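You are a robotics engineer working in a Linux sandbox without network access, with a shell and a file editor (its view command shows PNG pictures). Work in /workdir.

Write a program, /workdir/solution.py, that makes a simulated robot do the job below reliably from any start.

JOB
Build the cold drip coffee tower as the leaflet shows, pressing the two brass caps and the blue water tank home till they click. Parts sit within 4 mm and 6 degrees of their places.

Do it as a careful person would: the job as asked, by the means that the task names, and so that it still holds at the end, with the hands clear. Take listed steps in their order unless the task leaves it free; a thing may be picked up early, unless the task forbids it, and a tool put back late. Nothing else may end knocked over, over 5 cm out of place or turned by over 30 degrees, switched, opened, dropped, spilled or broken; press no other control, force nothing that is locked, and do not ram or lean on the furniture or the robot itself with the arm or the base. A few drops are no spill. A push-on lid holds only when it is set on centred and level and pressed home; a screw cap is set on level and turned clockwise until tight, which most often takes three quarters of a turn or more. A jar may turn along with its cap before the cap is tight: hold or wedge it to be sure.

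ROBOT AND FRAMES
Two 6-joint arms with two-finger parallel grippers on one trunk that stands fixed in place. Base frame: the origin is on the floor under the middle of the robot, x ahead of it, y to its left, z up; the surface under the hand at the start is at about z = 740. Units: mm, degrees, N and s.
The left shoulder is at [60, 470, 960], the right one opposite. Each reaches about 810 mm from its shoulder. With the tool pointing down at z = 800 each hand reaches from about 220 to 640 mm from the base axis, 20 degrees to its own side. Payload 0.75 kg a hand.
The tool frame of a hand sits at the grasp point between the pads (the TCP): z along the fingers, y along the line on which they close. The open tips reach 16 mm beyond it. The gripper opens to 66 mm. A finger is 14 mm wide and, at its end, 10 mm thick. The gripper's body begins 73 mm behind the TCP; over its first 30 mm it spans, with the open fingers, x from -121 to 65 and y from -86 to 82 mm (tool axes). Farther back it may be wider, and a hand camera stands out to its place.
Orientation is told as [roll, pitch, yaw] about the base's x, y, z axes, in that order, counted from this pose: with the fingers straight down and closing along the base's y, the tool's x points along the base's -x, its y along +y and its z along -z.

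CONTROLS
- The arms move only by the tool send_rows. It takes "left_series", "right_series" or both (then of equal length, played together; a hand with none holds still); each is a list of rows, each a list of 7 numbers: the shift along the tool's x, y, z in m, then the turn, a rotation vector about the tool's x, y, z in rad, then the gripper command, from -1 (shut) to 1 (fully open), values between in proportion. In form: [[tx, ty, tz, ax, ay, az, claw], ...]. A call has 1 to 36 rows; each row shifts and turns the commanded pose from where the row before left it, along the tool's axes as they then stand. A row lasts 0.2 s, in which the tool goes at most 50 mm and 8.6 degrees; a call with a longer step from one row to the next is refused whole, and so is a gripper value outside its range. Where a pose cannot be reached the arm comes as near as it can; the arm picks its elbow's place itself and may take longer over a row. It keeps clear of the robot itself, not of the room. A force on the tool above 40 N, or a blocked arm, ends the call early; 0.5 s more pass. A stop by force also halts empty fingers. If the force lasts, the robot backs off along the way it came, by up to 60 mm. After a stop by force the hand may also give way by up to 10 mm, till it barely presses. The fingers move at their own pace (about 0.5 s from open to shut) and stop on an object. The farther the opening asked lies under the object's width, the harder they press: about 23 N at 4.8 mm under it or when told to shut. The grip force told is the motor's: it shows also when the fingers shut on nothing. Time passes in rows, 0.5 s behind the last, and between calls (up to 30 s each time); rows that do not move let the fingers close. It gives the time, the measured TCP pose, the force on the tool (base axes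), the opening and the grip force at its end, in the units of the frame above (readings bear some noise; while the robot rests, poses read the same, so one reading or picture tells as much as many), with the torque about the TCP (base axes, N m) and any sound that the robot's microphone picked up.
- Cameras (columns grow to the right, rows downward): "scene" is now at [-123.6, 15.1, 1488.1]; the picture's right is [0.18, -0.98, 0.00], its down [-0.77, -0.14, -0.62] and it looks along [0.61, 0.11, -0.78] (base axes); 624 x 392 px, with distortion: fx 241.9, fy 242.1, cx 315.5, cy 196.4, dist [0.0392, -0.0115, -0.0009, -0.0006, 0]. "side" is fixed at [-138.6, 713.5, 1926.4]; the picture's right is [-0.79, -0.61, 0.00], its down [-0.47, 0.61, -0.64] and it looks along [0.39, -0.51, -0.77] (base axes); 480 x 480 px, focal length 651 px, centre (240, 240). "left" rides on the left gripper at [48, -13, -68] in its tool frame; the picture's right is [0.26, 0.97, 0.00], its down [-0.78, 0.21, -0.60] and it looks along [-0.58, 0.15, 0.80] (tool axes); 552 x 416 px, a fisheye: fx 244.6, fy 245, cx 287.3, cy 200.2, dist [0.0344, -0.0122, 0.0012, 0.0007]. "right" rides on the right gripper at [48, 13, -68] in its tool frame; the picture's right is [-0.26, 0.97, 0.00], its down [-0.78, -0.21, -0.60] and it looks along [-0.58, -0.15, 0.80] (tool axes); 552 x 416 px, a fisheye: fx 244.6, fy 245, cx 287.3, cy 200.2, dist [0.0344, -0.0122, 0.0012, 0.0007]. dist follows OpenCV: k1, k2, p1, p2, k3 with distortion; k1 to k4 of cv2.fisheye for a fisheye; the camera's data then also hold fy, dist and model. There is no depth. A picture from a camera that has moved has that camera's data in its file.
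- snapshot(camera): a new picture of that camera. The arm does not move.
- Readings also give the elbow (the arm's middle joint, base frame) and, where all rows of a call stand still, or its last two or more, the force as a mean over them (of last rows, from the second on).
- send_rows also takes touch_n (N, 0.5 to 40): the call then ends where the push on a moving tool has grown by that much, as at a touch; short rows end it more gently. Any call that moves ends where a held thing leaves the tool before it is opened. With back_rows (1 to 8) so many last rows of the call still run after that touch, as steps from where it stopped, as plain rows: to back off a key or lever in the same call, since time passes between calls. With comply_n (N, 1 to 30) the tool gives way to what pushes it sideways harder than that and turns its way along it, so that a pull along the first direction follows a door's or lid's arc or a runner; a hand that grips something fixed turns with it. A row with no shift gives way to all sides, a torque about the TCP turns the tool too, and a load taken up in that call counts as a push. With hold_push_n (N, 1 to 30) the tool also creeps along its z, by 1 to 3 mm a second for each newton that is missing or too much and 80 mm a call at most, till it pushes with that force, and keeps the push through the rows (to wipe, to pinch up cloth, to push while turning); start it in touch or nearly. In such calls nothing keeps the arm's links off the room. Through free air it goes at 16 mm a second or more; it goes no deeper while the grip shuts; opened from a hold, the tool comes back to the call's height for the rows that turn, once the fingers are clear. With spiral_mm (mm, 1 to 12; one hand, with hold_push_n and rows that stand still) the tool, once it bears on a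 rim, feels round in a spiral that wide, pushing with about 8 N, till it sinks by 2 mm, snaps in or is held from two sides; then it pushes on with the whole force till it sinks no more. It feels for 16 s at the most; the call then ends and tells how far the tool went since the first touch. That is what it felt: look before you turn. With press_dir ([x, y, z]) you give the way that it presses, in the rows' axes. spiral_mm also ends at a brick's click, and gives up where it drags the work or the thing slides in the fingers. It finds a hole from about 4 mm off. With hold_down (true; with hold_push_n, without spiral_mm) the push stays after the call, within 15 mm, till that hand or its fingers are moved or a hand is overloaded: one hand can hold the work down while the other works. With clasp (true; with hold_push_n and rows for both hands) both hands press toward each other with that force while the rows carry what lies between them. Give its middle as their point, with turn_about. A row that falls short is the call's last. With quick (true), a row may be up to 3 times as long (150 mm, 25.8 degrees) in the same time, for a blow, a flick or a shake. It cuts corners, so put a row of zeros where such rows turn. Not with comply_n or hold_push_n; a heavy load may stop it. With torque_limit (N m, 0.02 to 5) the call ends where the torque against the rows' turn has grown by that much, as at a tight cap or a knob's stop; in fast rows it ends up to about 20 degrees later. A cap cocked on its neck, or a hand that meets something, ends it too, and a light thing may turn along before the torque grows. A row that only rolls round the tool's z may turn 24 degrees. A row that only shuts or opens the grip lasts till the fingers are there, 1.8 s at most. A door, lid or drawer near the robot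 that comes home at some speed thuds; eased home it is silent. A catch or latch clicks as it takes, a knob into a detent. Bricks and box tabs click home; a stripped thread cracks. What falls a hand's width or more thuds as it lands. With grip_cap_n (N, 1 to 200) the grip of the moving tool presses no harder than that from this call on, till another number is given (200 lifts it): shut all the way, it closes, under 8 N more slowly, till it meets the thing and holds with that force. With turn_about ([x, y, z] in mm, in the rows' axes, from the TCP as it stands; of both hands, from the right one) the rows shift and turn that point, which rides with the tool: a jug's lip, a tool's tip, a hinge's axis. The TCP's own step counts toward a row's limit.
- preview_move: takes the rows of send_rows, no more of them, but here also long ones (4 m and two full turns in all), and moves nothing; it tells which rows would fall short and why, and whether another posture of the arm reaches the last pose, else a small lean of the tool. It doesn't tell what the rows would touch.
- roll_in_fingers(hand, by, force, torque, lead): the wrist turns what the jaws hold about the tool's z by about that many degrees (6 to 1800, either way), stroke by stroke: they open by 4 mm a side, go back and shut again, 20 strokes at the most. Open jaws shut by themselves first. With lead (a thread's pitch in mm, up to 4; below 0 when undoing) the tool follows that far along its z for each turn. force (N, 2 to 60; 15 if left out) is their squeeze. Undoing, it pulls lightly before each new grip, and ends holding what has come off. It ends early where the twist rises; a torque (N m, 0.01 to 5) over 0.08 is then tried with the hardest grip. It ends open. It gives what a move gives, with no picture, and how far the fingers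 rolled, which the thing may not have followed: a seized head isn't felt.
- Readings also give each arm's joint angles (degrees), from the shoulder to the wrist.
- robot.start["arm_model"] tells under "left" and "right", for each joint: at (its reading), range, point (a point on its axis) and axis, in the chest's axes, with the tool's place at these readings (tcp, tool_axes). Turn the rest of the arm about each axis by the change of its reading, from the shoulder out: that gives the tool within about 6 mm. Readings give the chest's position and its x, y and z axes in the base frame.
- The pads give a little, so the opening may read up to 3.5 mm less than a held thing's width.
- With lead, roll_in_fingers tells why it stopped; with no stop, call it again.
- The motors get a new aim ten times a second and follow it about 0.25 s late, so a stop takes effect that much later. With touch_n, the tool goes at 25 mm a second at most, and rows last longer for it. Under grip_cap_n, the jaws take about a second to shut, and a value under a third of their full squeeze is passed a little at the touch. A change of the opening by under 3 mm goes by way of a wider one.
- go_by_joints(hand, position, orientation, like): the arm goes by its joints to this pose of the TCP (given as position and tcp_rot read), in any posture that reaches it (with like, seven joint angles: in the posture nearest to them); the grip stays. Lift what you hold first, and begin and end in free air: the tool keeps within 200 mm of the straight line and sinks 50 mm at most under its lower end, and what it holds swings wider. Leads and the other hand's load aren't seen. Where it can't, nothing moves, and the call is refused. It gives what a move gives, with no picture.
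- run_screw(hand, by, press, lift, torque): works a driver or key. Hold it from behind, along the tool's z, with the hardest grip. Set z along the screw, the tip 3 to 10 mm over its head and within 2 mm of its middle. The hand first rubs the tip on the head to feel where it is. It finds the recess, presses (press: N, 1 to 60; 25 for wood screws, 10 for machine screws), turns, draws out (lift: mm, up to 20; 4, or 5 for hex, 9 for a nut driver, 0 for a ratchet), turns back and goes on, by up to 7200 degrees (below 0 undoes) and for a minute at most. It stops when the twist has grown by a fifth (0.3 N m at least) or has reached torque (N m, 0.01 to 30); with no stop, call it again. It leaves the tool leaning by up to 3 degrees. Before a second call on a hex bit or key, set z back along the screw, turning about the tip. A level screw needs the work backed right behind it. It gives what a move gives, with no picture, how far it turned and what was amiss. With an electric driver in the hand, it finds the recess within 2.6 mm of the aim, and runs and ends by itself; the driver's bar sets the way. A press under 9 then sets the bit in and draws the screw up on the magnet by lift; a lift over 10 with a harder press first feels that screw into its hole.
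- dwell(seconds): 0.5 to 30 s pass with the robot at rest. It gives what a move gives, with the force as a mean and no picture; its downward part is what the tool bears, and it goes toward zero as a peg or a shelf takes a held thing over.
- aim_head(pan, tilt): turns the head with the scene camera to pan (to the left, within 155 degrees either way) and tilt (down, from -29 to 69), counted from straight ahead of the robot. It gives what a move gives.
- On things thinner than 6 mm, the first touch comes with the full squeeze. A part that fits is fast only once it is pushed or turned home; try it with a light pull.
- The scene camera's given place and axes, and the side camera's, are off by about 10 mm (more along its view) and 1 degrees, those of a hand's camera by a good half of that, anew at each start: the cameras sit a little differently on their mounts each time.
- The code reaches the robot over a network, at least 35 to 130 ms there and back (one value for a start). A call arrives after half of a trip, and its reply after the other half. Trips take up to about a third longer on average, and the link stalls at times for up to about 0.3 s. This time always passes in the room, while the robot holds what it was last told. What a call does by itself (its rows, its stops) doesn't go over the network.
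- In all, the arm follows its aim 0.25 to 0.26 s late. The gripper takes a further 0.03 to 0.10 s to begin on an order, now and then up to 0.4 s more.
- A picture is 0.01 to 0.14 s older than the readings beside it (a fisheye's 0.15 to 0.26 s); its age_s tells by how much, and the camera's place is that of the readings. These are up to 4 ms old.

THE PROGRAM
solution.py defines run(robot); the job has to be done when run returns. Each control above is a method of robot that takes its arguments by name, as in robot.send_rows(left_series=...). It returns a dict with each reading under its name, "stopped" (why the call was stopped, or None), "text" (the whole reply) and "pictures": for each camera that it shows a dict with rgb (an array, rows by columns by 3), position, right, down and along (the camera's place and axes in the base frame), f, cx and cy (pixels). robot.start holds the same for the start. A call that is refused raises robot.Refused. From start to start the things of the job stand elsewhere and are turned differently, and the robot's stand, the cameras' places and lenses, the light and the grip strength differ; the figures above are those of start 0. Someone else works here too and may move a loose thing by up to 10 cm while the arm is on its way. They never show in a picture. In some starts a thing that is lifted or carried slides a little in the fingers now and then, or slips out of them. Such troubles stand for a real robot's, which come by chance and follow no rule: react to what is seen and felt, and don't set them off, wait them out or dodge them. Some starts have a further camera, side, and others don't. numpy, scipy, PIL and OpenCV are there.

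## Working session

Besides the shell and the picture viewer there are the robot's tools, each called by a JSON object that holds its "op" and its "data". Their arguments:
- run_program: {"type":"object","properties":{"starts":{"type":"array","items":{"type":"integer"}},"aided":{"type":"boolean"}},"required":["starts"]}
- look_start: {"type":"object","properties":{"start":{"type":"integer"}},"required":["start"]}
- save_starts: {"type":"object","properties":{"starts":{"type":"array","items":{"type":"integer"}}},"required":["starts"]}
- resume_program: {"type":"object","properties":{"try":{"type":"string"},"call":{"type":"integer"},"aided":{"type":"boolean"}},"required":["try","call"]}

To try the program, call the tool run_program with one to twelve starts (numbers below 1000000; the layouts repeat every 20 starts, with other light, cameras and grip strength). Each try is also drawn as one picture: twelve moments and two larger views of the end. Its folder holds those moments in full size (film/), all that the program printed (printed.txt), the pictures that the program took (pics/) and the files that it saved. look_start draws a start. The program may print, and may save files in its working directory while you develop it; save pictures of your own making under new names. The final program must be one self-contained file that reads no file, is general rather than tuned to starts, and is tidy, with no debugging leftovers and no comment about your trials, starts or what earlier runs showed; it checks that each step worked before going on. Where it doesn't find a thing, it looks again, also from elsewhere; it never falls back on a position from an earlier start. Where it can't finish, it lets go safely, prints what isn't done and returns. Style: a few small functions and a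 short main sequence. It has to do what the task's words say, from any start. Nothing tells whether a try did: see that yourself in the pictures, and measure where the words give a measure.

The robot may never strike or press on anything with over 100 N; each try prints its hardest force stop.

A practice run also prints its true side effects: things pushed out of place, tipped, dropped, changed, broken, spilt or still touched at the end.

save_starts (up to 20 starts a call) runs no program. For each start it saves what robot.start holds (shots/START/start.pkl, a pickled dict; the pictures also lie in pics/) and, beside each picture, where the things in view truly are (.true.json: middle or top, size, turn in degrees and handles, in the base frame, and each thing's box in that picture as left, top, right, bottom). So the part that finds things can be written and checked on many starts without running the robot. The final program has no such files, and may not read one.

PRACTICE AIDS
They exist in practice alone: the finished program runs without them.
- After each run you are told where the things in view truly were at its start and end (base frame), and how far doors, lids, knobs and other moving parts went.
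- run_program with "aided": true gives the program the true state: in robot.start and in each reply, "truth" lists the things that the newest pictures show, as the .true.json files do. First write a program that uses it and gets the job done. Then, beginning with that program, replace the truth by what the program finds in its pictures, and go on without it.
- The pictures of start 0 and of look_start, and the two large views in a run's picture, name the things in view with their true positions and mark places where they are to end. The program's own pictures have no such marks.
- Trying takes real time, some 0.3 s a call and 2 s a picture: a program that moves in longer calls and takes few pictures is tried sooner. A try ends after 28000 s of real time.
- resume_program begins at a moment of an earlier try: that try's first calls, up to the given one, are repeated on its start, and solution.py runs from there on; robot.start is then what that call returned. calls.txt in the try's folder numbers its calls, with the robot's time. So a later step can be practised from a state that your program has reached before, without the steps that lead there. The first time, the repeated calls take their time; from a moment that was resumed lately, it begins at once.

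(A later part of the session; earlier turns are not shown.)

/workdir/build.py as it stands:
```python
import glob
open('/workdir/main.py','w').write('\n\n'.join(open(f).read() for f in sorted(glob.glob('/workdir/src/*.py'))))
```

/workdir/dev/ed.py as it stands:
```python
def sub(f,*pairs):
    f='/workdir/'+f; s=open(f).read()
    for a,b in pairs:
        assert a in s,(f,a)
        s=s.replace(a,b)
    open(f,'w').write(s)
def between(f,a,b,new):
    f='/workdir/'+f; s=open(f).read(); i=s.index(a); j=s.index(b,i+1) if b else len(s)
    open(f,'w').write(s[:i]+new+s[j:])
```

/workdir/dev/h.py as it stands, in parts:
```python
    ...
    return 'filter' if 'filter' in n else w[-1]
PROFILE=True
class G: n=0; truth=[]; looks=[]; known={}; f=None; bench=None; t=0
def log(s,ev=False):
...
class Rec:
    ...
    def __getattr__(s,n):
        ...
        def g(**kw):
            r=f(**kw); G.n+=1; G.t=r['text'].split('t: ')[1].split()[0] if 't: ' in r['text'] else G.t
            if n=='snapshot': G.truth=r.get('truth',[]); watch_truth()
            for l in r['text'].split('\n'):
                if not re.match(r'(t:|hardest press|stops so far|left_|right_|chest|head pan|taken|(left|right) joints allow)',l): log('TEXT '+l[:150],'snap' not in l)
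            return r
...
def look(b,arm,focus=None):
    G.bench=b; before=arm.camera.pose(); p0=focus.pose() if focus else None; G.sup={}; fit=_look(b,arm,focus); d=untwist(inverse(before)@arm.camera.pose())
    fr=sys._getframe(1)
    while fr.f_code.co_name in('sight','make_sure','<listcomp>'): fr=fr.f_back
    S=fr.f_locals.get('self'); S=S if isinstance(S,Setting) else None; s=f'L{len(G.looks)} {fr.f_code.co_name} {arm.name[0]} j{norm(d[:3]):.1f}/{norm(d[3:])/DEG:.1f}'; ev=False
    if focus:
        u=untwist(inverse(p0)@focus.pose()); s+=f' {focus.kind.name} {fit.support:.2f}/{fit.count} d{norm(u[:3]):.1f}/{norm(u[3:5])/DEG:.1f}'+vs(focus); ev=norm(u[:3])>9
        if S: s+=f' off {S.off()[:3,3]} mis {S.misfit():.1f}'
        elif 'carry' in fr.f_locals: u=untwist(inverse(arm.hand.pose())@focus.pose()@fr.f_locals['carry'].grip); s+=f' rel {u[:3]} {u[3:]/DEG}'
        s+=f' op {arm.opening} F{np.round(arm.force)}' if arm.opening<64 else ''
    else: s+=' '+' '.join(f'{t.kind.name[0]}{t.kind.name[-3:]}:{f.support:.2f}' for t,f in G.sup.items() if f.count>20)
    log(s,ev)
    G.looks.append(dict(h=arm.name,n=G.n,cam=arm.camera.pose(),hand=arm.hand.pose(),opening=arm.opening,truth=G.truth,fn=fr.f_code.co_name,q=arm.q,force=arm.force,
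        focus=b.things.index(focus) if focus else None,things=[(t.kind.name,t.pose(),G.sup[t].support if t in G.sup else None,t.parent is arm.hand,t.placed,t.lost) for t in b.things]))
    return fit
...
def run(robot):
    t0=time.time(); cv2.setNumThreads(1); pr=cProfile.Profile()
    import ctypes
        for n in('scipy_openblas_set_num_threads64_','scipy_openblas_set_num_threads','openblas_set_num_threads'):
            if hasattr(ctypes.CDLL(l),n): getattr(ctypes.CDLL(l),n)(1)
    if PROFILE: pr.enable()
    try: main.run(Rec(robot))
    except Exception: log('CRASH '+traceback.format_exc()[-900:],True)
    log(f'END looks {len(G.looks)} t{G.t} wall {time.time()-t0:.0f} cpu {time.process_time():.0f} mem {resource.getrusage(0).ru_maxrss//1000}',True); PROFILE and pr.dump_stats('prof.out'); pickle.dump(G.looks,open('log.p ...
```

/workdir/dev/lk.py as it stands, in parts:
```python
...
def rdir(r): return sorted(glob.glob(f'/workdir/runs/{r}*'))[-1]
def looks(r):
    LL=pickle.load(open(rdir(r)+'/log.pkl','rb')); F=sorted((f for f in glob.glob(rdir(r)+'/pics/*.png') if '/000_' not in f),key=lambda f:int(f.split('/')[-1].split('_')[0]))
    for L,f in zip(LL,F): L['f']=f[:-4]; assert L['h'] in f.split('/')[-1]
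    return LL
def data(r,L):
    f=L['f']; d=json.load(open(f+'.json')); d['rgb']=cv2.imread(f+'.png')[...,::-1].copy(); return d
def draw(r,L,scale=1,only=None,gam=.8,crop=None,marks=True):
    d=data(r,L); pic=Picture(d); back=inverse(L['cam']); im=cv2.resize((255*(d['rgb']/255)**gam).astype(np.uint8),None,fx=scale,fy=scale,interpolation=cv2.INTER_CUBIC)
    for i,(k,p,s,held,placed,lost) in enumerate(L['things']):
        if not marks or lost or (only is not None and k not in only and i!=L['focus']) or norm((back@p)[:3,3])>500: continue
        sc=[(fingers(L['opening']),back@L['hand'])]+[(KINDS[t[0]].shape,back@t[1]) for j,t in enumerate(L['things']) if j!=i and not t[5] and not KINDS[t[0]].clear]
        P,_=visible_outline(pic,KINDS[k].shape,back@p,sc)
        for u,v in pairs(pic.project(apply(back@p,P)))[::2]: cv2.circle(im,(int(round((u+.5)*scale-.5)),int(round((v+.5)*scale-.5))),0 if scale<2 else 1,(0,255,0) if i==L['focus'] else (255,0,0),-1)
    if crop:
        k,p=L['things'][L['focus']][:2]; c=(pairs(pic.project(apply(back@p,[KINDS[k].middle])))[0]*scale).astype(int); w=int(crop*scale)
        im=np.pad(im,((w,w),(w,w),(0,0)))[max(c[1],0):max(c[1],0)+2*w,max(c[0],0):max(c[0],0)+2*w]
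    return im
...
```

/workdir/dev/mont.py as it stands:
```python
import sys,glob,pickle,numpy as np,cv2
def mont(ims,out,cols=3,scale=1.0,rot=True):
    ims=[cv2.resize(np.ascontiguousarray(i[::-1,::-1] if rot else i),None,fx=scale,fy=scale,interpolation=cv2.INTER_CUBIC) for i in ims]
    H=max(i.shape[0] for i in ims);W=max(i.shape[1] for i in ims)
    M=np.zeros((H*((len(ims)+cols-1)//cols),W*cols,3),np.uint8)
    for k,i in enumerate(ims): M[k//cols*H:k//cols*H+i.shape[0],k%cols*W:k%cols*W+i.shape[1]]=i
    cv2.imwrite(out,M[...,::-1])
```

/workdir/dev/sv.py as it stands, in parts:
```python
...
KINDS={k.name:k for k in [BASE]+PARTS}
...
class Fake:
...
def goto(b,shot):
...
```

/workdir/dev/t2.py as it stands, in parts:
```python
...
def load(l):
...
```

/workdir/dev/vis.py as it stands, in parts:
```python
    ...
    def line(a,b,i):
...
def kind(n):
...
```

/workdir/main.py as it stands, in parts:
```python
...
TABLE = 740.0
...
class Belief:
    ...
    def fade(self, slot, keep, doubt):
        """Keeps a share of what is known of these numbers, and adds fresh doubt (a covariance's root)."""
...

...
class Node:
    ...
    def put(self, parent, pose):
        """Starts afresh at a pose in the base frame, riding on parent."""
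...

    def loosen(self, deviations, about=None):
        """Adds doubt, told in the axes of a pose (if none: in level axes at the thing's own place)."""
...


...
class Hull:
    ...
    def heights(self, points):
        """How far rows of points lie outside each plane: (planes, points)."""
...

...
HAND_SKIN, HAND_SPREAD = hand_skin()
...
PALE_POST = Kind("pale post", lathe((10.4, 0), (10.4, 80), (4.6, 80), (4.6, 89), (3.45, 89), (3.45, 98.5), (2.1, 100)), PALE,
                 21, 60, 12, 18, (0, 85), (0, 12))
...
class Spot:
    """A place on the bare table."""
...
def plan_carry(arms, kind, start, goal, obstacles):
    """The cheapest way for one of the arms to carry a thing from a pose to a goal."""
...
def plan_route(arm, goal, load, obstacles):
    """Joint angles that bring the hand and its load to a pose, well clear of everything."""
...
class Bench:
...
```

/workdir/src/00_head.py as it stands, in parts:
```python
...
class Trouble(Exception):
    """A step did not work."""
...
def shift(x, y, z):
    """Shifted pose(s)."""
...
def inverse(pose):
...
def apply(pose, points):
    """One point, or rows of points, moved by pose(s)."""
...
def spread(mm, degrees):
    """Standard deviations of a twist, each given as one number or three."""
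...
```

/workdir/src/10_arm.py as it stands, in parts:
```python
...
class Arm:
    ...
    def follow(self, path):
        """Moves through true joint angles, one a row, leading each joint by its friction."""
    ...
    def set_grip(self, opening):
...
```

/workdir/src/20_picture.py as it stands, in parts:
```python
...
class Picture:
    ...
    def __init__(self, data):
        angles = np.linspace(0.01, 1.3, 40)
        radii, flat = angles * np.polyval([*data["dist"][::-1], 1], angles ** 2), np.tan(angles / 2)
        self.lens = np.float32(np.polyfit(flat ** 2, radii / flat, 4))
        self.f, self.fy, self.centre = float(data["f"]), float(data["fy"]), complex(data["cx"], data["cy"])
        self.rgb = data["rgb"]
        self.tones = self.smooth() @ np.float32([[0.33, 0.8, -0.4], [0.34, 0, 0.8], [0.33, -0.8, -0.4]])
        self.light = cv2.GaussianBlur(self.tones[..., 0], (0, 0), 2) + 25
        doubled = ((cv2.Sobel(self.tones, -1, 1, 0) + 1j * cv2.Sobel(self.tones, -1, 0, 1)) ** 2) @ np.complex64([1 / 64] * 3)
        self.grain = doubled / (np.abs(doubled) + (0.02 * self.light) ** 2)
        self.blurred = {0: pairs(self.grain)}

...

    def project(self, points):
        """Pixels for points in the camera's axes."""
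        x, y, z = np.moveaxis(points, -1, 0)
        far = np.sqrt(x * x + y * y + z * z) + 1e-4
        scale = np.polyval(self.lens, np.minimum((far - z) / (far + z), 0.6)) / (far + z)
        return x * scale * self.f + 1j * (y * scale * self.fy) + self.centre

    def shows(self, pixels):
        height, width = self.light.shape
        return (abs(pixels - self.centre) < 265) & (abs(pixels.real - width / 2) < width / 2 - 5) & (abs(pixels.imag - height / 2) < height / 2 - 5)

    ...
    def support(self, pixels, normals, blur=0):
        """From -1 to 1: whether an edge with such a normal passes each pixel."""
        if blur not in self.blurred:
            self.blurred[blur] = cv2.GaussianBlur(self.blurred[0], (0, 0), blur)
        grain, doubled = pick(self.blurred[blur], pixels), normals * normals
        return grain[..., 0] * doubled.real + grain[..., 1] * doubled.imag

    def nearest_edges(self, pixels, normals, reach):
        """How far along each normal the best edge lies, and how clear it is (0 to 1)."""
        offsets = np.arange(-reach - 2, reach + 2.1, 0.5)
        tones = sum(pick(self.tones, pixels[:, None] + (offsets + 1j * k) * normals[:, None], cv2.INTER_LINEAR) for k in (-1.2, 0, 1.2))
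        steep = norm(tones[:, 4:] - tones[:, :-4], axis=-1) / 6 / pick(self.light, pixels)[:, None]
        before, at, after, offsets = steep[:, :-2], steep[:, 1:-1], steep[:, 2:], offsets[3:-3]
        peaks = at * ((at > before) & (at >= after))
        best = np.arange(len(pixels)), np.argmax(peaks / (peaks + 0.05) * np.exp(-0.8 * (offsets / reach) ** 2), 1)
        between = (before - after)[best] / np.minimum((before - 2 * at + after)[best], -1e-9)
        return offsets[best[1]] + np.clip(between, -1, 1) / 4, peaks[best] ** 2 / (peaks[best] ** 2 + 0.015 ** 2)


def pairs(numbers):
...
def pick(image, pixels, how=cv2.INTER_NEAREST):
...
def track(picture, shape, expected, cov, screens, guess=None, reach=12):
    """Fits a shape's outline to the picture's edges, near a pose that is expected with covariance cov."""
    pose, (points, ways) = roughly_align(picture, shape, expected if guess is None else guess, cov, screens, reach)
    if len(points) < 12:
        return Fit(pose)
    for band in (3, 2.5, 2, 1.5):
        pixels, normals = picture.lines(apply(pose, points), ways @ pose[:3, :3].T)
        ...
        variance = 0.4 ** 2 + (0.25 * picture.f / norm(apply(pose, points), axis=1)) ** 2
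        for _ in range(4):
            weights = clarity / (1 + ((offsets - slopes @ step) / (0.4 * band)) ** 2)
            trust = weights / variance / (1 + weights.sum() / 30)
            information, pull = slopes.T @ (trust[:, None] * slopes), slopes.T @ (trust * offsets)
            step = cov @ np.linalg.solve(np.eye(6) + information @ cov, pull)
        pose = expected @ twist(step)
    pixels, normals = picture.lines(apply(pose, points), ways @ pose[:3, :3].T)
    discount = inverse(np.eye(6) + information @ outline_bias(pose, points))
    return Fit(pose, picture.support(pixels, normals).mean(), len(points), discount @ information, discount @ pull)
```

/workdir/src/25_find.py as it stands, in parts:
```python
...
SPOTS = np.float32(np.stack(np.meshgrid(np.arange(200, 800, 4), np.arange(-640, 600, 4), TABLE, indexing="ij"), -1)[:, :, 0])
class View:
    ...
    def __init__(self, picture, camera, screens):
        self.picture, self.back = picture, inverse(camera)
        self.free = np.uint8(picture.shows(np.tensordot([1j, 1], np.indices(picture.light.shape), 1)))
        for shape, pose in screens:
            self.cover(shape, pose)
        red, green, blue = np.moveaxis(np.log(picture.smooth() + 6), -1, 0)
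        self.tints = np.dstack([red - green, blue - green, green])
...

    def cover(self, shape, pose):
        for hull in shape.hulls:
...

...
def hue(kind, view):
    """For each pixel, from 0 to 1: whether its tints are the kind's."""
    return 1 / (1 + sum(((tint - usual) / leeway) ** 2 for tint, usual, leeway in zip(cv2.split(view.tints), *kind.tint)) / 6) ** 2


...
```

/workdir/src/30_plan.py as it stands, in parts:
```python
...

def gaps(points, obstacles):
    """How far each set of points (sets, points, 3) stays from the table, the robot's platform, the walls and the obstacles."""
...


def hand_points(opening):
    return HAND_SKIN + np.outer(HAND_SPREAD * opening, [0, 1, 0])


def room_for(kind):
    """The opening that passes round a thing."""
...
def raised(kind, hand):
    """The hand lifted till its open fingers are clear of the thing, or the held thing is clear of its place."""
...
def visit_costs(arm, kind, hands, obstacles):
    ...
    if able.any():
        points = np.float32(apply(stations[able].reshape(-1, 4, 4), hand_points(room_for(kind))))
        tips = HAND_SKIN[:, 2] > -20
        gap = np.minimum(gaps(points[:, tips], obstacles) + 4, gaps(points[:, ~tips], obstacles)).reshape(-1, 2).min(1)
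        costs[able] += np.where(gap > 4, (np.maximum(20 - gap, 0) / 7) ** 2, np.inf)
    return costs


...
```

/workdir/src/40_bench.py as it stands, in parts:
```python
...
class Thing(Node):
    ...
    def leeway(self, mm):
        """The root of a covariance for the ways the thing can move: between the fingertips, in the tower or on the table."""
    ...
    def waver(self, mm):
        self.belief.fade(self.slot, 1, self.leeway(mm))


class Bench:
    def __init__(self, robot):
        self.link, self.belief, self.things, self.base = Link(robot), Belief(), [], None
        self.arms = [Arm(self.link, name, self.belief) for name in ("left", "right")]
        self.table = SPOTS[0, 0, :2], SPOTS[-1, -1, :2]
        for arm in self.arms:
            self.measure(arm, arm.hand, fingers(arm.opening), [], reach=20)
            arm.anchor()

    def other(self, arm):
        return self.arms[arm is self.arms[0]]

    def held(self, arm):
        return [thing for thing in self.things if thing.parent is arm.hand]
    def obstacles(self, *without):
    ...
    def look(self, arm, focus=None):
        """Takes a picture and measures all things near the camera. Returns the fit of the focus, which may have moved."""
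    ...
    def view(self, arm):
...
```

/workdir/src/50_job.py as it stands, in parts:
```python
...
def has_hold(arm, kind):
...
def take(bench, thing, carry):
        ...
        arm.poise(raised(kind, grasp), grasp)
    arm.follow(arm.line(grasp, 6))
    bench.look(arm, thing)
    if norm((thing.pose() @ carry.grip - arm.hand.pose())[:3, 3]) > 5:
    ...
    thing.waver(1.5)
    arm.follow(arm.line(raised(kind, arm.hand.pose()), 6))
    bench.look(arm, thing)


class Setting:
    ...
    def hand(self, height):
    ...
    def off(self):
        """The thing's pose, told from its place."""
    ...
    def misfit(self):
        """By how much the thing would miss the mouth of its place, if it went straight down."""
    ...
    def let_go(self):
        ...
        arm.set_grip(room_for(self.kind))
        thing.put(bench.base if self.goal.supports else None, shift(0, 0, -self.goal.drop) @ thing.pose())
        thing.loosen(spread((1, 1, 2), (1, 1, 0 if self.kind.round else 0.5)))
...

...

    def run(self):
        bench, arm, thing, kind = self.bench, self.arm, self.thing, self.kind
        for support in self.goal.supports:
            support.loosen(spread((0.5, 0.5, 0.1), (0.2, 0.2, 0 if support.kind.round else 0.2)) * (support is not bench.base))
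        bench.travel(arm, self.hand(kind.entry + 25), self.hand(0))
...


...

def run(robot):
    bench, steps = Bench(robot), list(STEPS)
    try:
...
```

```bash
cd /workdir; python3 - <<'E'
import sys; sys.path.insert(0,'dev')
from ed import *
between('src/20_picture.py','        self.rgb = data["rgb"]','    def project','''        self.rgb, self.grains = data["rgb"], {}

    @lru_cache(2)
    def tones(self):
        """Brightness and two colour contrasts, and the light that an edge's steepness is told against."""
        tones = cv2.GaussianBlur(np.float32(self.rgb), (0, 0), 0.7) @ np.float32([[0.33, 0.8, -0.4], [0.34, 0, 0.8], [0.33, -0.8, -0.4]])
        return tones, cv2.GaussianBlur(tones[..., 0], (0, 0), 2) + 25

    def grain(self, blur=0):
        """For each pixel, the normal of the edge there with its angle doubled, up to 127 long."""
        if blur and blur not in self.grains:
            self.grains[blur] = np.int8(cv2.GaussianBlur(np.float32(self.grain()), (0, 0), blur).round())
        elif blur not in self.grains:
            tones, light = self.tones()
            doubled = (cv2.Sobel(tones, -1, 1, 0) + 1j * cv2.Sobel(tones, -1, 0, 1)) ** 2 @ np.complex64([1 / 64] * 3)
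            self.grains[0] = np.int8(pairs(127 * doubled / (abs(doubled) + (0.02 * light) ** 2)).round())
        return self.grains[blur]

''')
between('src/20_picture.py','        if blur not in self.blurred','    def nearest_edges','''        grain, doubled = pick(self.grain(blur), pixels), normals * normals / 127
        return grain[..., 0] * doubled.real + grain[..., 1] * doubled.imag

''')
sub('src/20_picture.py',("height, width = self.light.shape","height, width, _ = self.rgb.shape"),
("        offsets = np.arange(-reach - 2, reach + 2.1, 0.5)\n","        (tones, light), offsets = self.tones(), np.arange(-reach - 2, reach + 2.1, 0.5)\n"),("pick(self.tones,","pick(tones,"),("pick(self.light,","pick(light,"))
between('src/25_find.py','        red, green, blue','    def cover','''        red, green, blue = cv2.split(np.log(cv2.GaussianBlur(np.float32(picture.rgb), (0, 0), 0.7) + 6))
        tints = np.dstack([red - green, blue - green, green])
        pixels, free = self.project(SPOTS)
        seen = pick(tints, pixels)[free] if free.any() else tints.reshape(-1, 3)
        tints -= np.median(seen[np.argsort(norm((seen - np.median(seen, 0)) * [5, 5, 1], axis=1))[:len(seen) // 2 + 1]], 0)
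        self.tints = [np.float16(tint) for tint in cv2.split(tints)]
        self.busy = np.float32(np.maximum(norm(picture.grain(), axis=-1) / 127, np.clip(norm(tints * [8, 8, 2], axis=-1) - 0.5, 0, 0.5)))

''')
sub('src/25_find.py',("picture.light.shape","picture.rgb.shape[:2]"),("(tint - usual) / leeway) ** 2 for tint, usual, leeway in zip(cv2.split(view.tints), *kind.tint))","(np.float32(tint) - usual) / leeway) ** 2 for tint, usual, leeway in zip(view.tints, *kind.tint))"))
between('src/30_plan.py','def gaps','def hand_points','''def gaps(points, obstacles, most=40):
    """How far each set of points (sets, points, 3) stays from the table, the robot's platform, the walls and the obstacles."""
    x, y, z = np.ascontiguousarray(np.moveaxis(points, -1, 0), np.float32)
    mounts = np.maximum(np.sqrt((x - 60) ** 2 + (abs(y) - 470) ** 2) - 90, z - 1020)
    gap = np.minimum(np.minimum(mounts, np.maximum(x - 172, z - 840)).min(1), most)
    low, high = (np.array([end(values, 1) for values in (x, y, z)]).T for end in (np.min, np.max))
    gap = np.min([gap, low[:, 2] - TABLE, 890 - high[:, 0], 610 - high[:, 1], 610 + low[:, 1]], 0)
    for shape, pose in obstacles:
        corners = np.float32(apply(pose, shape.corners))
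        least, greatest = corners.min(0) - most, corners.max(0) + most
        near = np.flatnonzero(((low < greatest) & (high > least)).all(1) & (gap > -5))
        sets, which = np.nonzero(np.all([(values[near] > a) & (values[near] < b) for values, a, b in zip((x, y, z), least, greatest)], 0))
        if len(sets):
            own = apply(np.float32(inverse(pose)), points[near[sets], which])
            np.minimum.at(gap, near[sets], np.min([hull.heights(own).max(0) for hull in shape.hulls], 0).astype(gap.dtype))
    return gap


''')
between('src/30_plan.py',"        points = np.float32(apply(stations","        costs[able] +=",'''        poses, points = np.float32(stations[able].reshape(-1, 4, 4)), np.float32(hand_points(room_for(kind)))
        tips, rest = (gaps(apply(poses, points[some]), obstacles, 20) for some in (points[:, 2] > -20, points[:, 2] <= -20))
        gap = np.minimum(tips + 4, rest).reshape(-1, 2).min(1)
''')
sub('src/40_bench.py',('''        self.belief.fade(self.slot, 1, self.leeway(mm))
''','''        self.belief.fade(self.slot, 1, self.leeway(mm))

    def grasp(self, arm):
        """The fingers have shut on the thing, which centres it between them."""
        self.put(arm.hand, self.pose())
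        self.local = shift(0, -apply(self.local, [0, 0, self.kind.pinch])[1], 0) @ self.local
        self.waver(1.5)

    def rest(self, parent, pose, mm):
        """Takes the thing to stand within about so far of a pose, in the tower or (with no parent) on the table."""
        self.put(parent, pose)
        self.shake(mm)

    def shake(self, mm):
        self.loosen(mm * spread((1, 1, 0.6), (0.6, 0.6, 0 if self.kind.round else 0.4)))
'''))
between('src/50_job.py',"    arm.follow(arm.line(grasp, 6))\n","    arm.follow(arm.line(raised(kind, arm.hand.pose()), 6))\n    bench.look",'''    for _ in range(4):
        arm.follow(arm.line(grasp, 6))
        bench.look(arm, thing)
        grasp = thing.pose() @ carry.grip
        miss = norm((grasp - arm.hand.pose())[:3, 3])
        if not 3 < miss < 9:
            break
    if miss > 5:
        raise Trouble("the hand did not come down on it")
    arm.set_grip(0)
    if not has_hold(arm, kind):
        raise Trouble("the fingers did not get hold of it")
    thing.grasp(arm)
''')
between('src/50_job.py',"        thing.put(bench.base if self.goal.supports","    def run(self)",'''        thing.rest(bench.base if self.goal.supports else None, shift(0, 0, -self.goal.drop - self.off()[2, 3]) @ thing.pose(), 1.5)
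        arm.follow(arm.line(raised(self.kind, arm.hand.pose()), 6))

    def check(self):
        bench, thing = self.bench, self.thing
        fits = [bench.look(arm, thing) for arm in (self.arm, self.watcher)]
        if not any(fit.good for fit in fits):
            thing.lost = True
            raise Trouble("it did not stay there")
        if self.misfit() > 7 or abs(self.off()[2, 3] + self.goal.drop) > 3 + 0.3 * self.kind.entry:
            raise Trouble("it does not sit right")
        if self.goal.supports:
            thing.rest(bench.base, self.goal.pose() @ self.spin, 0.7)
            thing.placed = True

''')
sub('src/50_job.py',("            support.loosen(spread((0.5, 0.5, 0.1), (0.2, 0.2, 0 if support.kind.round else 0.2)) * (support is not bench.base))","            support.shake(0.4 * (support is not bench.base))"))
# harness: record
sub('dev/h.py',("PROFILE=True","PROFILE=False"),("class G: ","class G: ev=[]; depth=0; pics=[]; npk=0; "),
("            if n=='snapshot': G.truth","            if n=='snapshot': keep_pic(r['pictures'][kw['camera']])\n            if n=='snapshot': G.truth"),
("def run(robot):\n",'''def keep_pic(p,flush=False):
    if p is not None: G.pics.append(dict({k:v for k,v in p.items() if k!='rgb'},jpg=cv2.imencode('.jpg',np.ascontiguousarray(p['rgb'][...,::-1]),[cv2.IMWRITE_JPEG_QUALITY,95,cv2.IMWRITE_JPEG_SAMPLING_FACTOR,cv2.IMWRITE_JPEG_SAMPLING_FACTOR_444])[1]))
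    if len(G.pics)==100 or flush: pickle.dump(G.pics,open(f'shots{G.npk}.pkl','wb')); G.npk+=1; G.pics=[]
def idx(n): return None if n is None else n.parent.name if isinstance(n.parent,Arm) else n.slot.start//6
def event(owner,name,args):
    f=getattr(owner,name)
    def g(s,*a,**k):
        if not G.depth: G.ev.append((name,)+args(s,*a,**k))
        G.depth+=1
        try: return f(s,*a,**k)
        finally: G.depth-=1
    setattr(owner,name,g)
event(Arm,'note',lambda s,r:(s.name,{k:v for k,v in r.items() if k.startswith(s.name+'_')},s.ways.copy(),getattr(s,'command',np.zeros(6)).copy(),s.grip))
event(Bench,'look',lambda s,arm,focus=None:(arm.name,idx(focus),len(G.looks),[(idx(t),t.kind.name,t.lost,t.placed) for t in s.things]))
event(Bench,'measure',lambda s,arm,node,*a,guess=None,**k:(arm.name,idx(node),None if guess is None else inverse(arm.camera.pose())@guess))
for n in('waver','shake'): event(Thing,n,lambda s,mm:(idx(s),mm))
event(Thing,'grasp',lambda s,arm:(idx(s),arm.name))
event(Thing,'lay',lambda s,pose:(idx(s),pose,G.bench.base.pose()))
event(Thing,'rest',lambda s,parent,pose,mm:(idx(s),idx(parent),pose,mm,s.pose(),G.bench.base.pose()))
event(Thing,'put',lambda s,parent,pose:(idx(s),idx(parent),pose))
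event(Thing,'loosen',lambda s,dev:(idx(s),dev))
def run(robot):
'''),("pickle.dump(G.looks,open('log.pkl','wb'))","pickle.dump(G.looks,open('log.pkl','wb')); keep_pic(None,True)\n    pickle.dump(dict(ev=G.ev,start=dict(robot.start,pictures={h:robot.start['pictures'][h] for h in('left','right')})),open('events.pkl','wb'))"),
("q=arm.q,force","q=arm.q,read=arm.read,ways=arm.ways.copy(),command=arm.command.copy(),force"))
between('dev/lk.py','def looks(r)','def draw','''def looks(r):
    LL=pickle.load(open(rdir(r)+'/log.pkl','rb'))
    for i,L in enumerate(LL): L['i']=i
    return LL
@lru_cache(6)
def pack(r,k): return pickle.load(open(f'{rdir(r)}/shots{k}.pkl','rb'))
def data(r,L):
    i=L if isinstance(L,int) else L['i']; d=pack(r,i//100)[i%100]; return dict(d,rgb=cv2.imdecode(d['jpg'],1)[...,::-1].copy())
''')
E
python3 build.py; cd dev; export OPENBLAS_NUM_THREADS=1; /usr/bin/env time -v python3 d5.py 104 2>&1 | grep -E '^104|Maximum res|User time|Error|line' ; python3 -c "
from lk import *; print(len(HAND_SKIN))"; sed -n '/^def take/,/^class Setting/p' ../src/50_job.py
```

```text
1094
def take(bench, thing, carry):
    arm, kind = carry.arm, thing.kind
    bench.park(bench.other(arm))
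    arm.grip, grasp = room_for(kind), thing.pose() @ carry.grip
    bench.travel(arm, raised(kind, grasp), grasp)
    planned = grasp
    for _ in range(5):
        make_sure(bench, arm, thing)
        grasp = thing.pose() @ carry.grip
        miss = untwist(inverse(arm.hand.pose()) @ raised(kind, grasp))
        if norm((grasp - planned)[:3, 3]) > 12:
            raise Trouble("it has moved")
        if abs(miss[1]) < 1 and norm(miss[:3]) < 2.5 and norm(miss[3:]) < 1.2 * DEG:
            break
        arm.poise(raised(kind, grasp), grasp)
    for _ in range(4):
        arm.follow(arm.line(grasp, 6))
        bench.look(arm, thing)
        grasp = thing.pose() @ carry.grip
        miss = norm((grasp - arm.hand.pose())[:3, 3])
        if not 3 < miss < 9:
            break
    if miss > 5:
        raise Trouble("the hand did not come down on it")
    arm.set_grip(0)
    if not has_hold(arm, kind):
        raise Trouble("the fingers did not get hold of it")
    thing.grasp(arm)
    arm.follow(arm.line(raised(kind, arm.hand.pose()), 6))
    bench.look(arm, thing)


class Setting:
```

```bash
cd /workdir/dev; export OPENBLAS_NUM_THREADS=1; cat >> d5.py <<'E'
import resource; print('cpu',time.process_time(),'mem',resource.getrusage(0).ru_maxrss//1000)
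E
python3 d5.py 104 2>&1 | tail -8; cat > q2.py <<'E'
from sv import *
import time
d=load(104); b=Bench(Fake(d['start'])); LL=pickle.load(open('/workdir/runs/022_start205/log.pkl','rb')); L=LL[199]
obs=[(KINDS[t[0]].shape,t[1]) for i,t in enumerate(L['things']) if i!=L['focus']]; p=L['things'][L['focus']][1]
t=time.process_time(); c=plan_carry(b.arms,PALE_POST,p,Spot(shift(409,-156,861)),obs); print(c.cost,c.arm.name,time.process_time()-t)
t=time.process_time(); r=plan_route(b.arms[0],p@c.grip,np.zeros((0,3)),obs); print(len(r),time.process_time()-t)
goto(b,d['shots'][3]); import h; h.Thing
import resource; print('mem',resource.getrusage(0).ru_maxrss//1000)
E
python3 q2.py
```

```text
104 [ 256. -620.] [804. 516.] llet:0.56 delf:0.70 pelf:0.73 rils:0.46(BAD [-0.    0.66  1.   -1.43]) sand:0.81 dost:0.61 dost:0.62 post:0.56 post:0.52 rack:0.59 dish:0.77 llid:0.56 nzle:0.69 ccap:0.68 ccap:0.58 fnel:0.53 tank:0.30(err [1. 1. 2.] tilt 92/90) fter:0.49 bker:0.38
    false
cpu 22.695780306 mem 295
1.6527394158734638 left 0.056521729000000076
33 0.0036793450000000005
mem 166
```

{"op": "run_program", "data": {"starts": [220,221,224,226,231,232,234,238], "aided": true}}

```text
start 220: the program ran to its end; ended at 921 s after 430 calls; force stops 0; side effects: none; picture: runs/023_start220/film.png
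truly, at the start (base frame, mm): coffee tower base middle [426.0, -60.0, 759.0], turned -90.0 degrees; dark tower post middle [630.0, 231.0, 811.0], turned -80.0 degrees; pale tower post middle [650.0, 117.0, 802.0], turned -80.0 degrees; dark tower post middle [640.0, 174.0, 811.0], turned -80.0 degrees; pale tower post middle [660.0, 60.0, 802.0], turned -80.0 degrees; dark tower shelf middle [504.0, -349.0, 758.0], turned -90.0 degrees; pale tower shelf middle [594.0, -349.0, 758.0], turned -90.0 degrees; small glass beaker middle [313.0, -185.0, 775.0], turned 157.0 degrees; amber coffee funnel middle [355.0, 420.0, 770.0], turned -51.0 degrees; steel filter disc middle [348.0, 276.0, 754.0], turned -102.0 degrees; white drip dish middle [535.0, 8.0, 748.0], turned 24.0 degrees; brass drip nozzle middle [358.0, -313.0, 753.0], turned 148.0 degrees; wooden tank lid middle [553.0, 127.0, 753.0], turned -175.0 degrees; brass post cap middle [310.0, -64.0, 750.0], turned -24.0 degrees; brass post cap middle [596.0, -111.0, 750.0], turned 174.0 degrees; blue water tank middle [272.0, -365.0, 768.0], turned -112.0 degrees
truly, at the end (base frame, mm): coffee tower base middle [426.0, -60.0, 759.0], turned -90.0 degrees; dark tower post middle [426.0, -132.0, 819.0], turned -130.0 degrees; pale tower post middle [647.0, 114.0, 802.0], turned -79.0 degrees; dark tower post middle [426.0, 12.0, 819.0], turned -105.0 degrees; pale tower post middle [659.0, 57.0, 802.0], turned -77.0 degrees; dark tower shelf middle [425.0, -60.0, 857.0], turned -90.0 degrees; pale tower shelf middle [594.0, -349.0, 758.0], turned -90.0 degrees; small glass beaker middle [426.0, -59.0, 795.0], turned 160.0 degrees; amber coffee funnel middle [380.0, 469.0, 766.0], turned -84.0 degrees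; steel filter disc middle [446.0, 455.0, 752.0], turned 76.0 degrees; white drip dish middle [535.0, 8.0, 748.0], turned 24.0 degrees; brass drip nozzle middle [358.0, -313.0, 753.0], turned 148.0 degrees; wooden tank lid middle [553.0, 127.0, 753.0], turned -175.0 degrees; brass post cap middle [310.0, -64.0, 750.0], turned -24.0 degrees; brass post cap middle [596.0, -111.0, 750.0], turned 174.0 degrees; blue water tank middle [272.0, -365.0, 768.0], turned -112.0 degrees

start 221: the program ran to its end; ended at 765 s after 490 calls; force stops 0; side effects: tower cap0 is still touched; picture: runs/023_start221/film.png
truly, at the start (base frame, mm): coffee tower base middle [369.0, 48.0, 759.0], turned -89.0 degrees; dark tower post middle [684.0, 284.0, 811.0], turned -115.0 degrees; pale tower post middle [635.0, 179.0, 802.0], turned -115.0 degrees; dark tower post middle [660.0, 232.0, 811.0], turned -115.0 degrees; pale tower post middle [611.0, 127.0, 802.0], turned -115.0 degrees; dark tower shelf middle [472.0, -329.0, 758.0], turned -85.0 degrees; pale tower shelf middle [561.0, -321.0, 758.0], turned -85.0 degrees; small glass beaker middle [395.0, -154.0, 775.0], turned -90.0 degrees; amber coffee funnel middle [586.0, 22.0, 770.0], turned 172.0 degrees; steel filter disc middle [379.0, 245.0, 754.0], turned -4.0 degrees; white drip dish middle [314.0, -152.0, 748.0], turned -92.0 degrees; brass drip nozzle middle [502.0, -97.0, 757.0], turned 140.0 degrees; wooden tank lid middle [482.0, 254.0, 753.0], turned 80.0 degrees; brass post cap middle [530.0, 79.0, 750.0], turned 172.0 degrees; brass post cap middle [493.0, -153.0, 750.0], turned 77.0 degrees; blue water tank middle [287.0, -288.0, 776.0], turned -41.0 degrees
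truly, at the end (base frame, mm): coffee tower base middle [369.0, 48.0, 759.0], turned -89.0 degrees; dark tower post middle [370.0, -24.0, 819.0], turned -155.0 degrees; pale tower post middle [370.0, -26.0, 911.0], turned -114.0 degrees; dark tower post middle [367.0, 119.0, 820.0], turned -123.0 degrees; pale tower post middle [368.0, 117.0, 911.0], turned -132.0 degrees; dark tower shelf middle [370.0, 47.0, 857.0], turned -89.0 degrees; pale tower shelf middle [371.0, 43.0, 951.0], turned -89.0 degrees; small glass beaker middle [369.0, 49.0, 795.0], turned -70.0 degrees; amber coffee funnel middle [370.0, 48.0, 873.0], turned 142.0 degrees; steel filter disc middle [370.0, 49.0, 880.0], turned -19.0 degrees; white drip dish middle [372.0, 49.0, 905.0], turned -85.0 degrees; brass drip nozzle middle [502.0, -97.0, 757.0], turned 140.0 degrees; wooden tank lid middle [482.0, 254.0, 753.0], turned 80.0 degrees; brass post cap middle [314.0, 468.0, 1049.0], turned -154.0 degrees; brass post cap middle [371.0, -28.0, 961.0], turned 106.0 degrees; blue water tank middle [287.0, -288.0, 776.0], turned -41.0 degrees

start 224: the program ran to its end; ended at 912 s after 554 calls; force stops 1, the hardest at 40 N; side effects: tower cap1 is still touched; picture: runs/023_start224/film.png
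truly, at the start (base frame, mm): coffee tower base middle [452.0, -145.0, 759.0], turned -23.0 degrees; dark tower post middle [622.0, 316.0, 811.0], turned -92.0 degrees; pale tower post middle [619.0, 200.0, 802.0], turned -92.0 degrees; dark tower post middle [621.0, 258.0, 811.0], turned -92.0 degrees; pale tower post middle [617.0, 142.0, 802.0], turned -92.0 degrees; dark tower shelf middle [498.0, -365.0, 758.0], turned -97.0 degrees; pale tower shelf middle [588.0, -376.0, 758.0], turned -97.0 degrees; small glass beaker middle [355.0, 316.0, 775.0], turned -78.0 degrees; amber coffee funnel middle [440.0, 261.0, 770.0], turned -170.0 degrees; steel filter disc middle [483.0, 65.0, 754.0], turned 10.0 degrees; white drip dish middle [634.0, -44.0, 748.0], turned 25.0 degrees; brass drip nozzle middle [305.0, -307.0, 757.0], turned -115.0 degrees; wooden tank lid middle [421.0, 159.0, 753.0], turned -180.0 degrees; brass post cap middle [307.0, -373.0, 750.0], turned 45.0 degrees; brass post cap middle [333.0, -13.0, 750.0], turned -130.0 degrees; blue water tank middle [284.0, -468.0, 768.0], turned 107.0 degrees
truly, at the end (base frame, mm): coffee tower base middle [452.0, -145.0, 759.0], turned -23.0 degrees; dark tower post middle [518.0, -173.0, 820.0], turned -134.0 degrees; pale tower post middle [518.0, -173.0, 911.0], turned -126.0 degrees; dark tower post middle [386.0, -117.0, 820.0], turned -110.0 degrees; pale tower post middle [386.0, -116.0, 911.0], turned -122.0 degrees; dark tower shelf middle [452.0, -145.0, 856.0], turned 157.0 degrees; pale tower shelf middle [453.0, -147.0, 955.0], turned 157.0 degrees; small glass beaker middle [451.0, -146.0, 795.0], turned 156.0 degrees; amber coffee funnel middle [451.0, -145.0, 873.0], turned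 57.0 degrees; steel filter disc middle [451.0, -144.0, 880.0], turned 0.0 degrees; white drip dish middle [452.0, -144.0, 904.0], turned 11.0 degrees; brass drip nozzle middle [305.0, -307.0, 757.0], turned -115.0 degrees; wooden tank lid middle [421.0, 159.0, 753.0], turned -180.0 degrees; brass post cap middle [307.0, -373.0, 750.0], turned 45.0 degrees; brass post cap middle [321.0, -467.0, 1052.0], turned 163.0 degrees; blue water tank middle [284.0, -468.0, 768.0], turned 107.0 degrees

start 226: the program ran to its end; ended at 1002 s after 624 calls; force stops 0; side effects: none; picture: runs/023_start226/film.png
truly, at the start (base frame, mm): coffee tower base middle [428.0, -21.0, 759.0], turned -85.0 degrees; dark tower post middle [483.0, 314.0, 811.0], turned -89.0 degrees; pale tower post middle [485.0, 198.0, 802.0], turned -89.0 degrees; dark tower post middle [484.0, 256.0, 811.0], turned -89.0 degrees; pale tower post middle [486.0, 140.0, 802.0], turned -89.0 degrees; dark tower shelf middle [489.0, -366.0, 758.0], turned -96.0 degrees; pale tower shelf middle [578.0, -375.0, 758.0], turned -96.0 degrees; small glass beaker middle [579.0, 43.0, 775.0], turned 31.0 degrees; amber coffee funnel middle [386.0, 157.0, 770.0], turned 57.0 degrees; steel filter disc middle [335.0, 409.0, 754.0], turned 61.0 degrees; white drip dish middle [636.0, 233.0, 748.0], turned 168.0 degrees; brass drip nozzle middle [304.0, -86.0, 757.0], turned 102.0 degrees; wooden tank lid middle [467.0, 443.0, 753.0], turned -12.0 degrees; brass post cap middle [323.0, 79.0, 750.0], turned -162.0 degrees; brass post cap middle [401.0, -430.0, 750.0], turned -22.0 degrees; blue water tank middle [285.0, -369.0, 768.0], turned -33.0 degrees
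truly, at the end (base frame, mm): coffee tower base middle [428.0, -21.0, 759.0], turned -85.0 degrees; dark tower post middle [422.0, 51.0, 819.0], turned -85.0 degrees; pale tower post middle [422.0, 51.0, 911.0], turned -84.0 degrees; dark tower post middle [434.0, -93.0, 819.0], turned -77.0 degrees; pale tower post middle [434.0, -93.0, 911.0], turned -31.0 degrees; dark tower shelf middle [429.0, -21.0, 856.0], turned 95.0 degrees; pale tower shelf middle [428.0, -21.0, 945.0], turned -85.0 degrees; small glass beaker middle [429.0, -21.0, 795.0], turned 26.0 degrees; amber coffee funnel middle [429.0, -22.0, 873.0], turned 53.0 degrees; steel filter disc middle [429.0, -21.0, 880.0], turned -58.0 degrees; white drip dish middle [430.0, -23.0, 904.0], turned 151.0 degrees; brass drip nozzle middle [428.0, -21.0, 948.0], turned 87.0 degrees; wooden tank lid middle [428.0, -21.0, 1033.0], turned -149.0 degrees; brass post cap middle [422.0, 51.0, 960.0], turned -117.0 degrees; brass post cap middle [434.0, -93.0, 960.0], turned 14.0 degrees; blue water tank middle [428.0, -21.0, 991.0], turned 139.0 degrees

start 231: the program ran to its end; ended at 854 s after 484 calls; force stops 1, the hardest at 40 N; side effects: tower cap0 is still touched; picture: runs/023_start231/film.png
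truly, at the start (base frame, mm): coffee tower base middle [431.0, -59.0, 759.0], turned 176.0 degrees; dark tower post middle [666.0, 286.0, 811.0], turned -106.0 degrees; pale tower post middle [634.0, 174.0, 802.0], turned -106.0 degrees; dark tower post middle [650.0, 230.0, 811.0], turned -106.0 degrees; pale tower post middle [618.0, 119.0, 802.0], turned -106.0 degrees; dark tower shelf middle [538.0, -414.0, 758.0], turned -90.0 degrees; pale tower shelf middle [628.0, -415.0, 758.0], turned -90.0 degrees; small glass beaker middle [618.0, -138.0, 775.0], turned 136.0 degrees; amber coffee funnel middle [392.0, 388.0, 770.0], turned 90.0 degrees; steel filter disc middle [483.0, 352.0, 754.0], turned 35.0 degrees; white drip dish middle [592.0, -13.0, 748.0], turned -21.0 degrees; brass drip nozzle middle [450.0, -249.0, 757.0], turned -76.0 degrees; wooden tank lid middle [470.0, 184.0, 753.0], turned 73.0 degrees; brass post cap middle [402.0, -183.0, 750.0], turned 104.0 degrees; brass post cap middle [451.0, -169.0, 750.0], turned -67.0 degrees; blue water tank middle [628.0, -228.0, 776.0], turned -101.0 degrees
truly, at the end (base frame, mm): coffee tower base middle [431.0, -59.0, 759.0], turned 176.0 degrees; dark tower post middle [503.0, -64.0, 820.0], turned -95.0 degrees; pale tower post middle [502.0, -64.0, 911.0], turned -106.0 degrees; dark tower post middle [359.0, -54.0, 820.0], turned -102.0 degrees; pale tower post middle [359.0, -54.0, 911.0], turned -137.0 degrees; dark tower shelf middle [431.0, -59.0, 857.0], turned 176.0 degrees; pale tower shelf middle [431.0, -59.0, 946.0], turned 176.0 degrees; small glass beaker middle [432.0, -58.0, 795.0], turned -158.0 degrees; amber coffee funnel middle [432.0, -59.0, 873.0], turned 125.0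 degrees; steel filter disc middle [432.0, -58.0, 880.0], turned 47.0 degrees; white drip dish middle [432.0, -59.0, 905.0], turned -53.0 degrees; brass drip nozzle middle [450.0, -249.0, 757.0], turned -76.0 degrees; wooden tank lid middle [470.0, 184.0, 753.0], turned 73.0 degrees; brass post cap middle [316.0, -470.0, 1047.0], turned 76.0 degrees; brass post cap middle [502.0, -64.0, 960.0], turned -62.0 degrees; blue water tank middle [628.0, -228.0, 776.0], turned -101.0 degrees

start 232: the program ran to its end; ended at 913 s after 562 calls; force stops 0; side effects: none; picture: runs/023_start232/film.png
truly, at the start (base frame, mm): coffee tower base middle [400.0, 14.0, 759.0], turned -130.0 degrees; dark tower post middle [527.0, 366.0, 811.0], turned -90.0 degrees; pale tower post middle [526.0, 250.0, 802.0], turned -90.0 degrees; dark tower post middle [526.0, 308.0, 811.0], turned -90.0 degrees; pale tower post middle [526.0, 192.0, 802.0], turned -90.0 degrees; dark tower shelf middle [503.0, -321.0, 758.0], turned -95.0 degrees; pale tower shelf middle [593.0, -329.0, 758.0], turned -95.0 degrees; small glass beaker middle [665.0, 60.0, 775.0], turned -82.0 degrees; amber coffee funnel middle [574.0, 29.0, 770.0], turned 34.0 degrees; steel filter disc middle [339.0, 428.0, 754.0], turned 94.0 degrees; white drip dish middle [354.0, 238.0, 748.0], turned 85.0 degrees; brass drip nozzle middle [507.0, -165.0, 757.0], turned 76.0 degrees; wooden tank lid middle [675.0, 165.0, 753.0], turned -6.0 degrees; brass post cap middle [355.0, -465.0, 750.0], turned 113.0 degrees; brass post cap middle [451.0, -151.0, 750.0], turned -63.0 degrees; blue water tank middle [349.0, -211.0, 776.0], turned -65.0 degrees
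truly, at the end (base frame, mm): coffee tower base middle [400.0, 14.0, 759.0], turned -130.0 degrees; dark tower post middle [446.0, 70.0, 819.0], turned -119.0 degrees; pale tower post middle [446.0, 70.0, 911.0], turned -125.0 degrees; dark tower post middle [354.0, -41.0, 820.0], turned -123.0 degrees; pale tower post middle [354.0, -41.0, 911.0], turned -138.0 degrees; dark tower shelf middle [400.0, 14.0, 856.0], turned -129.0 degrees; pale tower shelf middle [400.0, 15.0, 945.0], turned -130.0 degrees; small glass beaker middle [400.0, 13.0, 795.0], turned -7.0 degrees; amber coffee funnel middle [402.0, 15.0, 873.0], turned 90.0 degrees; steel filter disc middle [403.0, 14.0, 880.0], turned 46.0 degrees; white drip dish middle [402.0, 14.0, 904.0], turned 54.0 degrees; brass drip nozzle middle [399.0, 15.0, 948.0], turned 90.0 degrees; wooden tank lid middle [400.0, 16.0, 1033.0], turned -30.0 degrees; brass post cap middle [446.0, 70.0, 960.0], turned -85.0 degrees; brass post cap middle [354.0, -41.0, 960.0], turned -9.0 degrees; blue water tank middle [399.0, 15.0, 991.0], turned -114.0 degrees

start 234: the program ran to its end; ended at 1032 s after 654 calls; force stops 0; side effects: none; picture: runs/023_start234/film.png
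truly, at the start (base frame, mm): coffee tower base middle [422.0, -30.0, 759.0], turned 142.0 degrees; dark tower post middle [556.0, 327.0, 811.0], turned -90.0 degrees; pale tower post middle [556.0, 211.0, 802.0], turned -90.0 degrees; dark tower post middle [556.0, 269.0, 811.0], turned -90.0 degrees; pale tower post middle [556.0, 153.0, 802.0], turned -90.0 degrees; dark tower shelf middle [482.0, -367.0, 758.0], turned -84.0 degrees; pale tower shelf middle [572.0, -359.0, 758.0], turned -84.0 degrees; small glass beaker middle [429.0, 132.0, 775.0], turned 141.0 degrees; amber coffee funnel middle [383.0, 279.0, 770.0], turned 36.0 degrees; steel filter disc middle [484.0, 289.0, 754.0], turned 17.0 degrees; white drip dish middle [448.0, 403.0, 748.0], turned 163.0 degrees; brass drip nozzle middle [553.0, -198.0, 757.0], turned 20.0 degrees; wooden tank lid middle [650.0, 247.0, 753.0], turned 72.0 degrees; brass post cap middle [336.0, -215.0, 750.0], turned 61.0 degrees; brass post cap middle [290.0, -188.0, 750.0], turned -75.0 degrees; blue water tank middle [312.0, -373.0, 776.0], turned -23.0 degrees
truly, at the end (base frame, mm): coffee tower base middle [422.0, -30.0, 759.0], turned 142.0 degrees; dark tower post middle [366.0, 15.0, 819.0], turned -80.0 degrees; pale tower post middle [366.0, 14.0, 911.0], turned -83.0 degrees; dark tower post middle [479.0, -75.0, 819.0], turned -91.0 degrees; pale tower post middle [479.0, -75.0, 911.0], turned -176.0 degrees; dark tower shelf middle [422.0, -30.0, 856.0], turned -38.0 degrees; pale tower shelf middle [423.0, -30.0, 945.0], turned 142.0 degrees; small glass beaker middle [423.0, -31.0, 795.0], turned 129.0 degrees; amber coffee funnel middle [422.0, -30.0, 873.0], turned -8.0 degrees; steel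 filter disc middle [423.0, -31.0, 880.0], turned -16.0 degrees; white drip dish middle [423.0, -31.0, 904.0], turned 91.0 degrees; brass drip nozzle middle [424.0, -30.0, 948.0], turned 40.0 degrees; wooden tank lid middle [423.0, -29.0, 1033.0], turned 37.0 degrees; brass post cap middle [366.0, 14.0, 960.0], turned 84.0 degrees; brass post cap middle [479.0, -75.0, 960.0], turned -62.0 degrees; blue water tank middle [424.0, -30.0, 991.0], turned 93.0 degrees

start 238: the program ran to its end; ended at 1516 s after 673 calls; force stops 0; side effects: none; picture: runs/023_start238/film.png
truly, at the start (base frame, mm): coffee tower base middle [446.0, -71.0, 759.0], turned 14.0 degrees; dark tower post middle [642.0, 202.0, 811.0], turned -94.0 degrees; pale tower post middle [634.0, 86.0, 802.0], turned -94.0 degrees; dark tower post middle [638.0, 144.0, 811.0], turned -94.0 degrees; pale tower post middle [629.0, 29.0, 802.0], turned -94.0 degrees; dark tower shelf middle [490.0, -395.0, 758.0], turned -87.0 degrees; pale tower shelf middle [580.0, -390.0, 758.0], turned -87.0 degrees; small glass beaker middle [422.0, 350.0, 775.0], turned -96.0 degrees; amber coffee funnel middle [410.0, 77.0, 770.0], turned -83.0 degrees; steel filter disc middle [347.0, 298.0, 754.0], turned -8.0 degrees; white drip dish middle [653.0, 299.0, 748.0], turned -124.0 degrees; brass drip nozzle middle [411.0, -528.0, 757.0], turned 18.0 degrees; wooden tank lid middle [550.0, 86.0, 753.0], turned 95.0 degrees; brass post cap middle [284.0, -371.0, 750.0], turned 105.0 degrees; brass post cap middle [321.0, -276.0, 750.0], turned -6.0 degrees; blue water tank middle [326.0, -364.0, 773.0], turned 93.0 degrees
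truly, at the end (base frame, mm): coffee tower base middle [446.0, -71.0, 759.0], turned 14.0 degrees; dark tower post middle [376.0, -89.0, 820.0], turned -96.0 degrees; pale tower post middle [633.0, 86.0, 802.0], turned -94.0 degrees; dark tower post middle [516.0, -53.0, 820.0], turned -123.0 degrees; pale tower post middle [629.0, 28.0, 802.0], turned -94.0 degrees; dark tower shelf middle [447.0, -71.0, 857.0], turned -166.0 degrees; pale tower shelf middle [580.0, -390.0, 758.0], turned -87.0 degrees; small glass beaker middle [446.0, -72.0, 795.0], turned 152.0 degrees; amber coffee funnel middle [371.0, 401.0, 766.0], turned 83.0 degrees; steel filter disc middle [879.0, 306.0, 752.0], turned 173.0 degrees; white drip dish middle [653.0, 299.0, 748.0], turned -124.0 degrees; brass drip nozzle middle [411.0, -528.0, 757.0], turned 18.0 degrees; wooden tank lid middle [550.0, 86.0, 753.0], turned 95.0 degrees; brass post cap middle [284.0, -371.0, 750.0], turned 105.0 degrees; brass post cap middle [321.0, -276.0, 750.0], turned -6.0 degrees; blue water tank middle [326.0, -364.0, 773.0], turned 93.0 degrees
```

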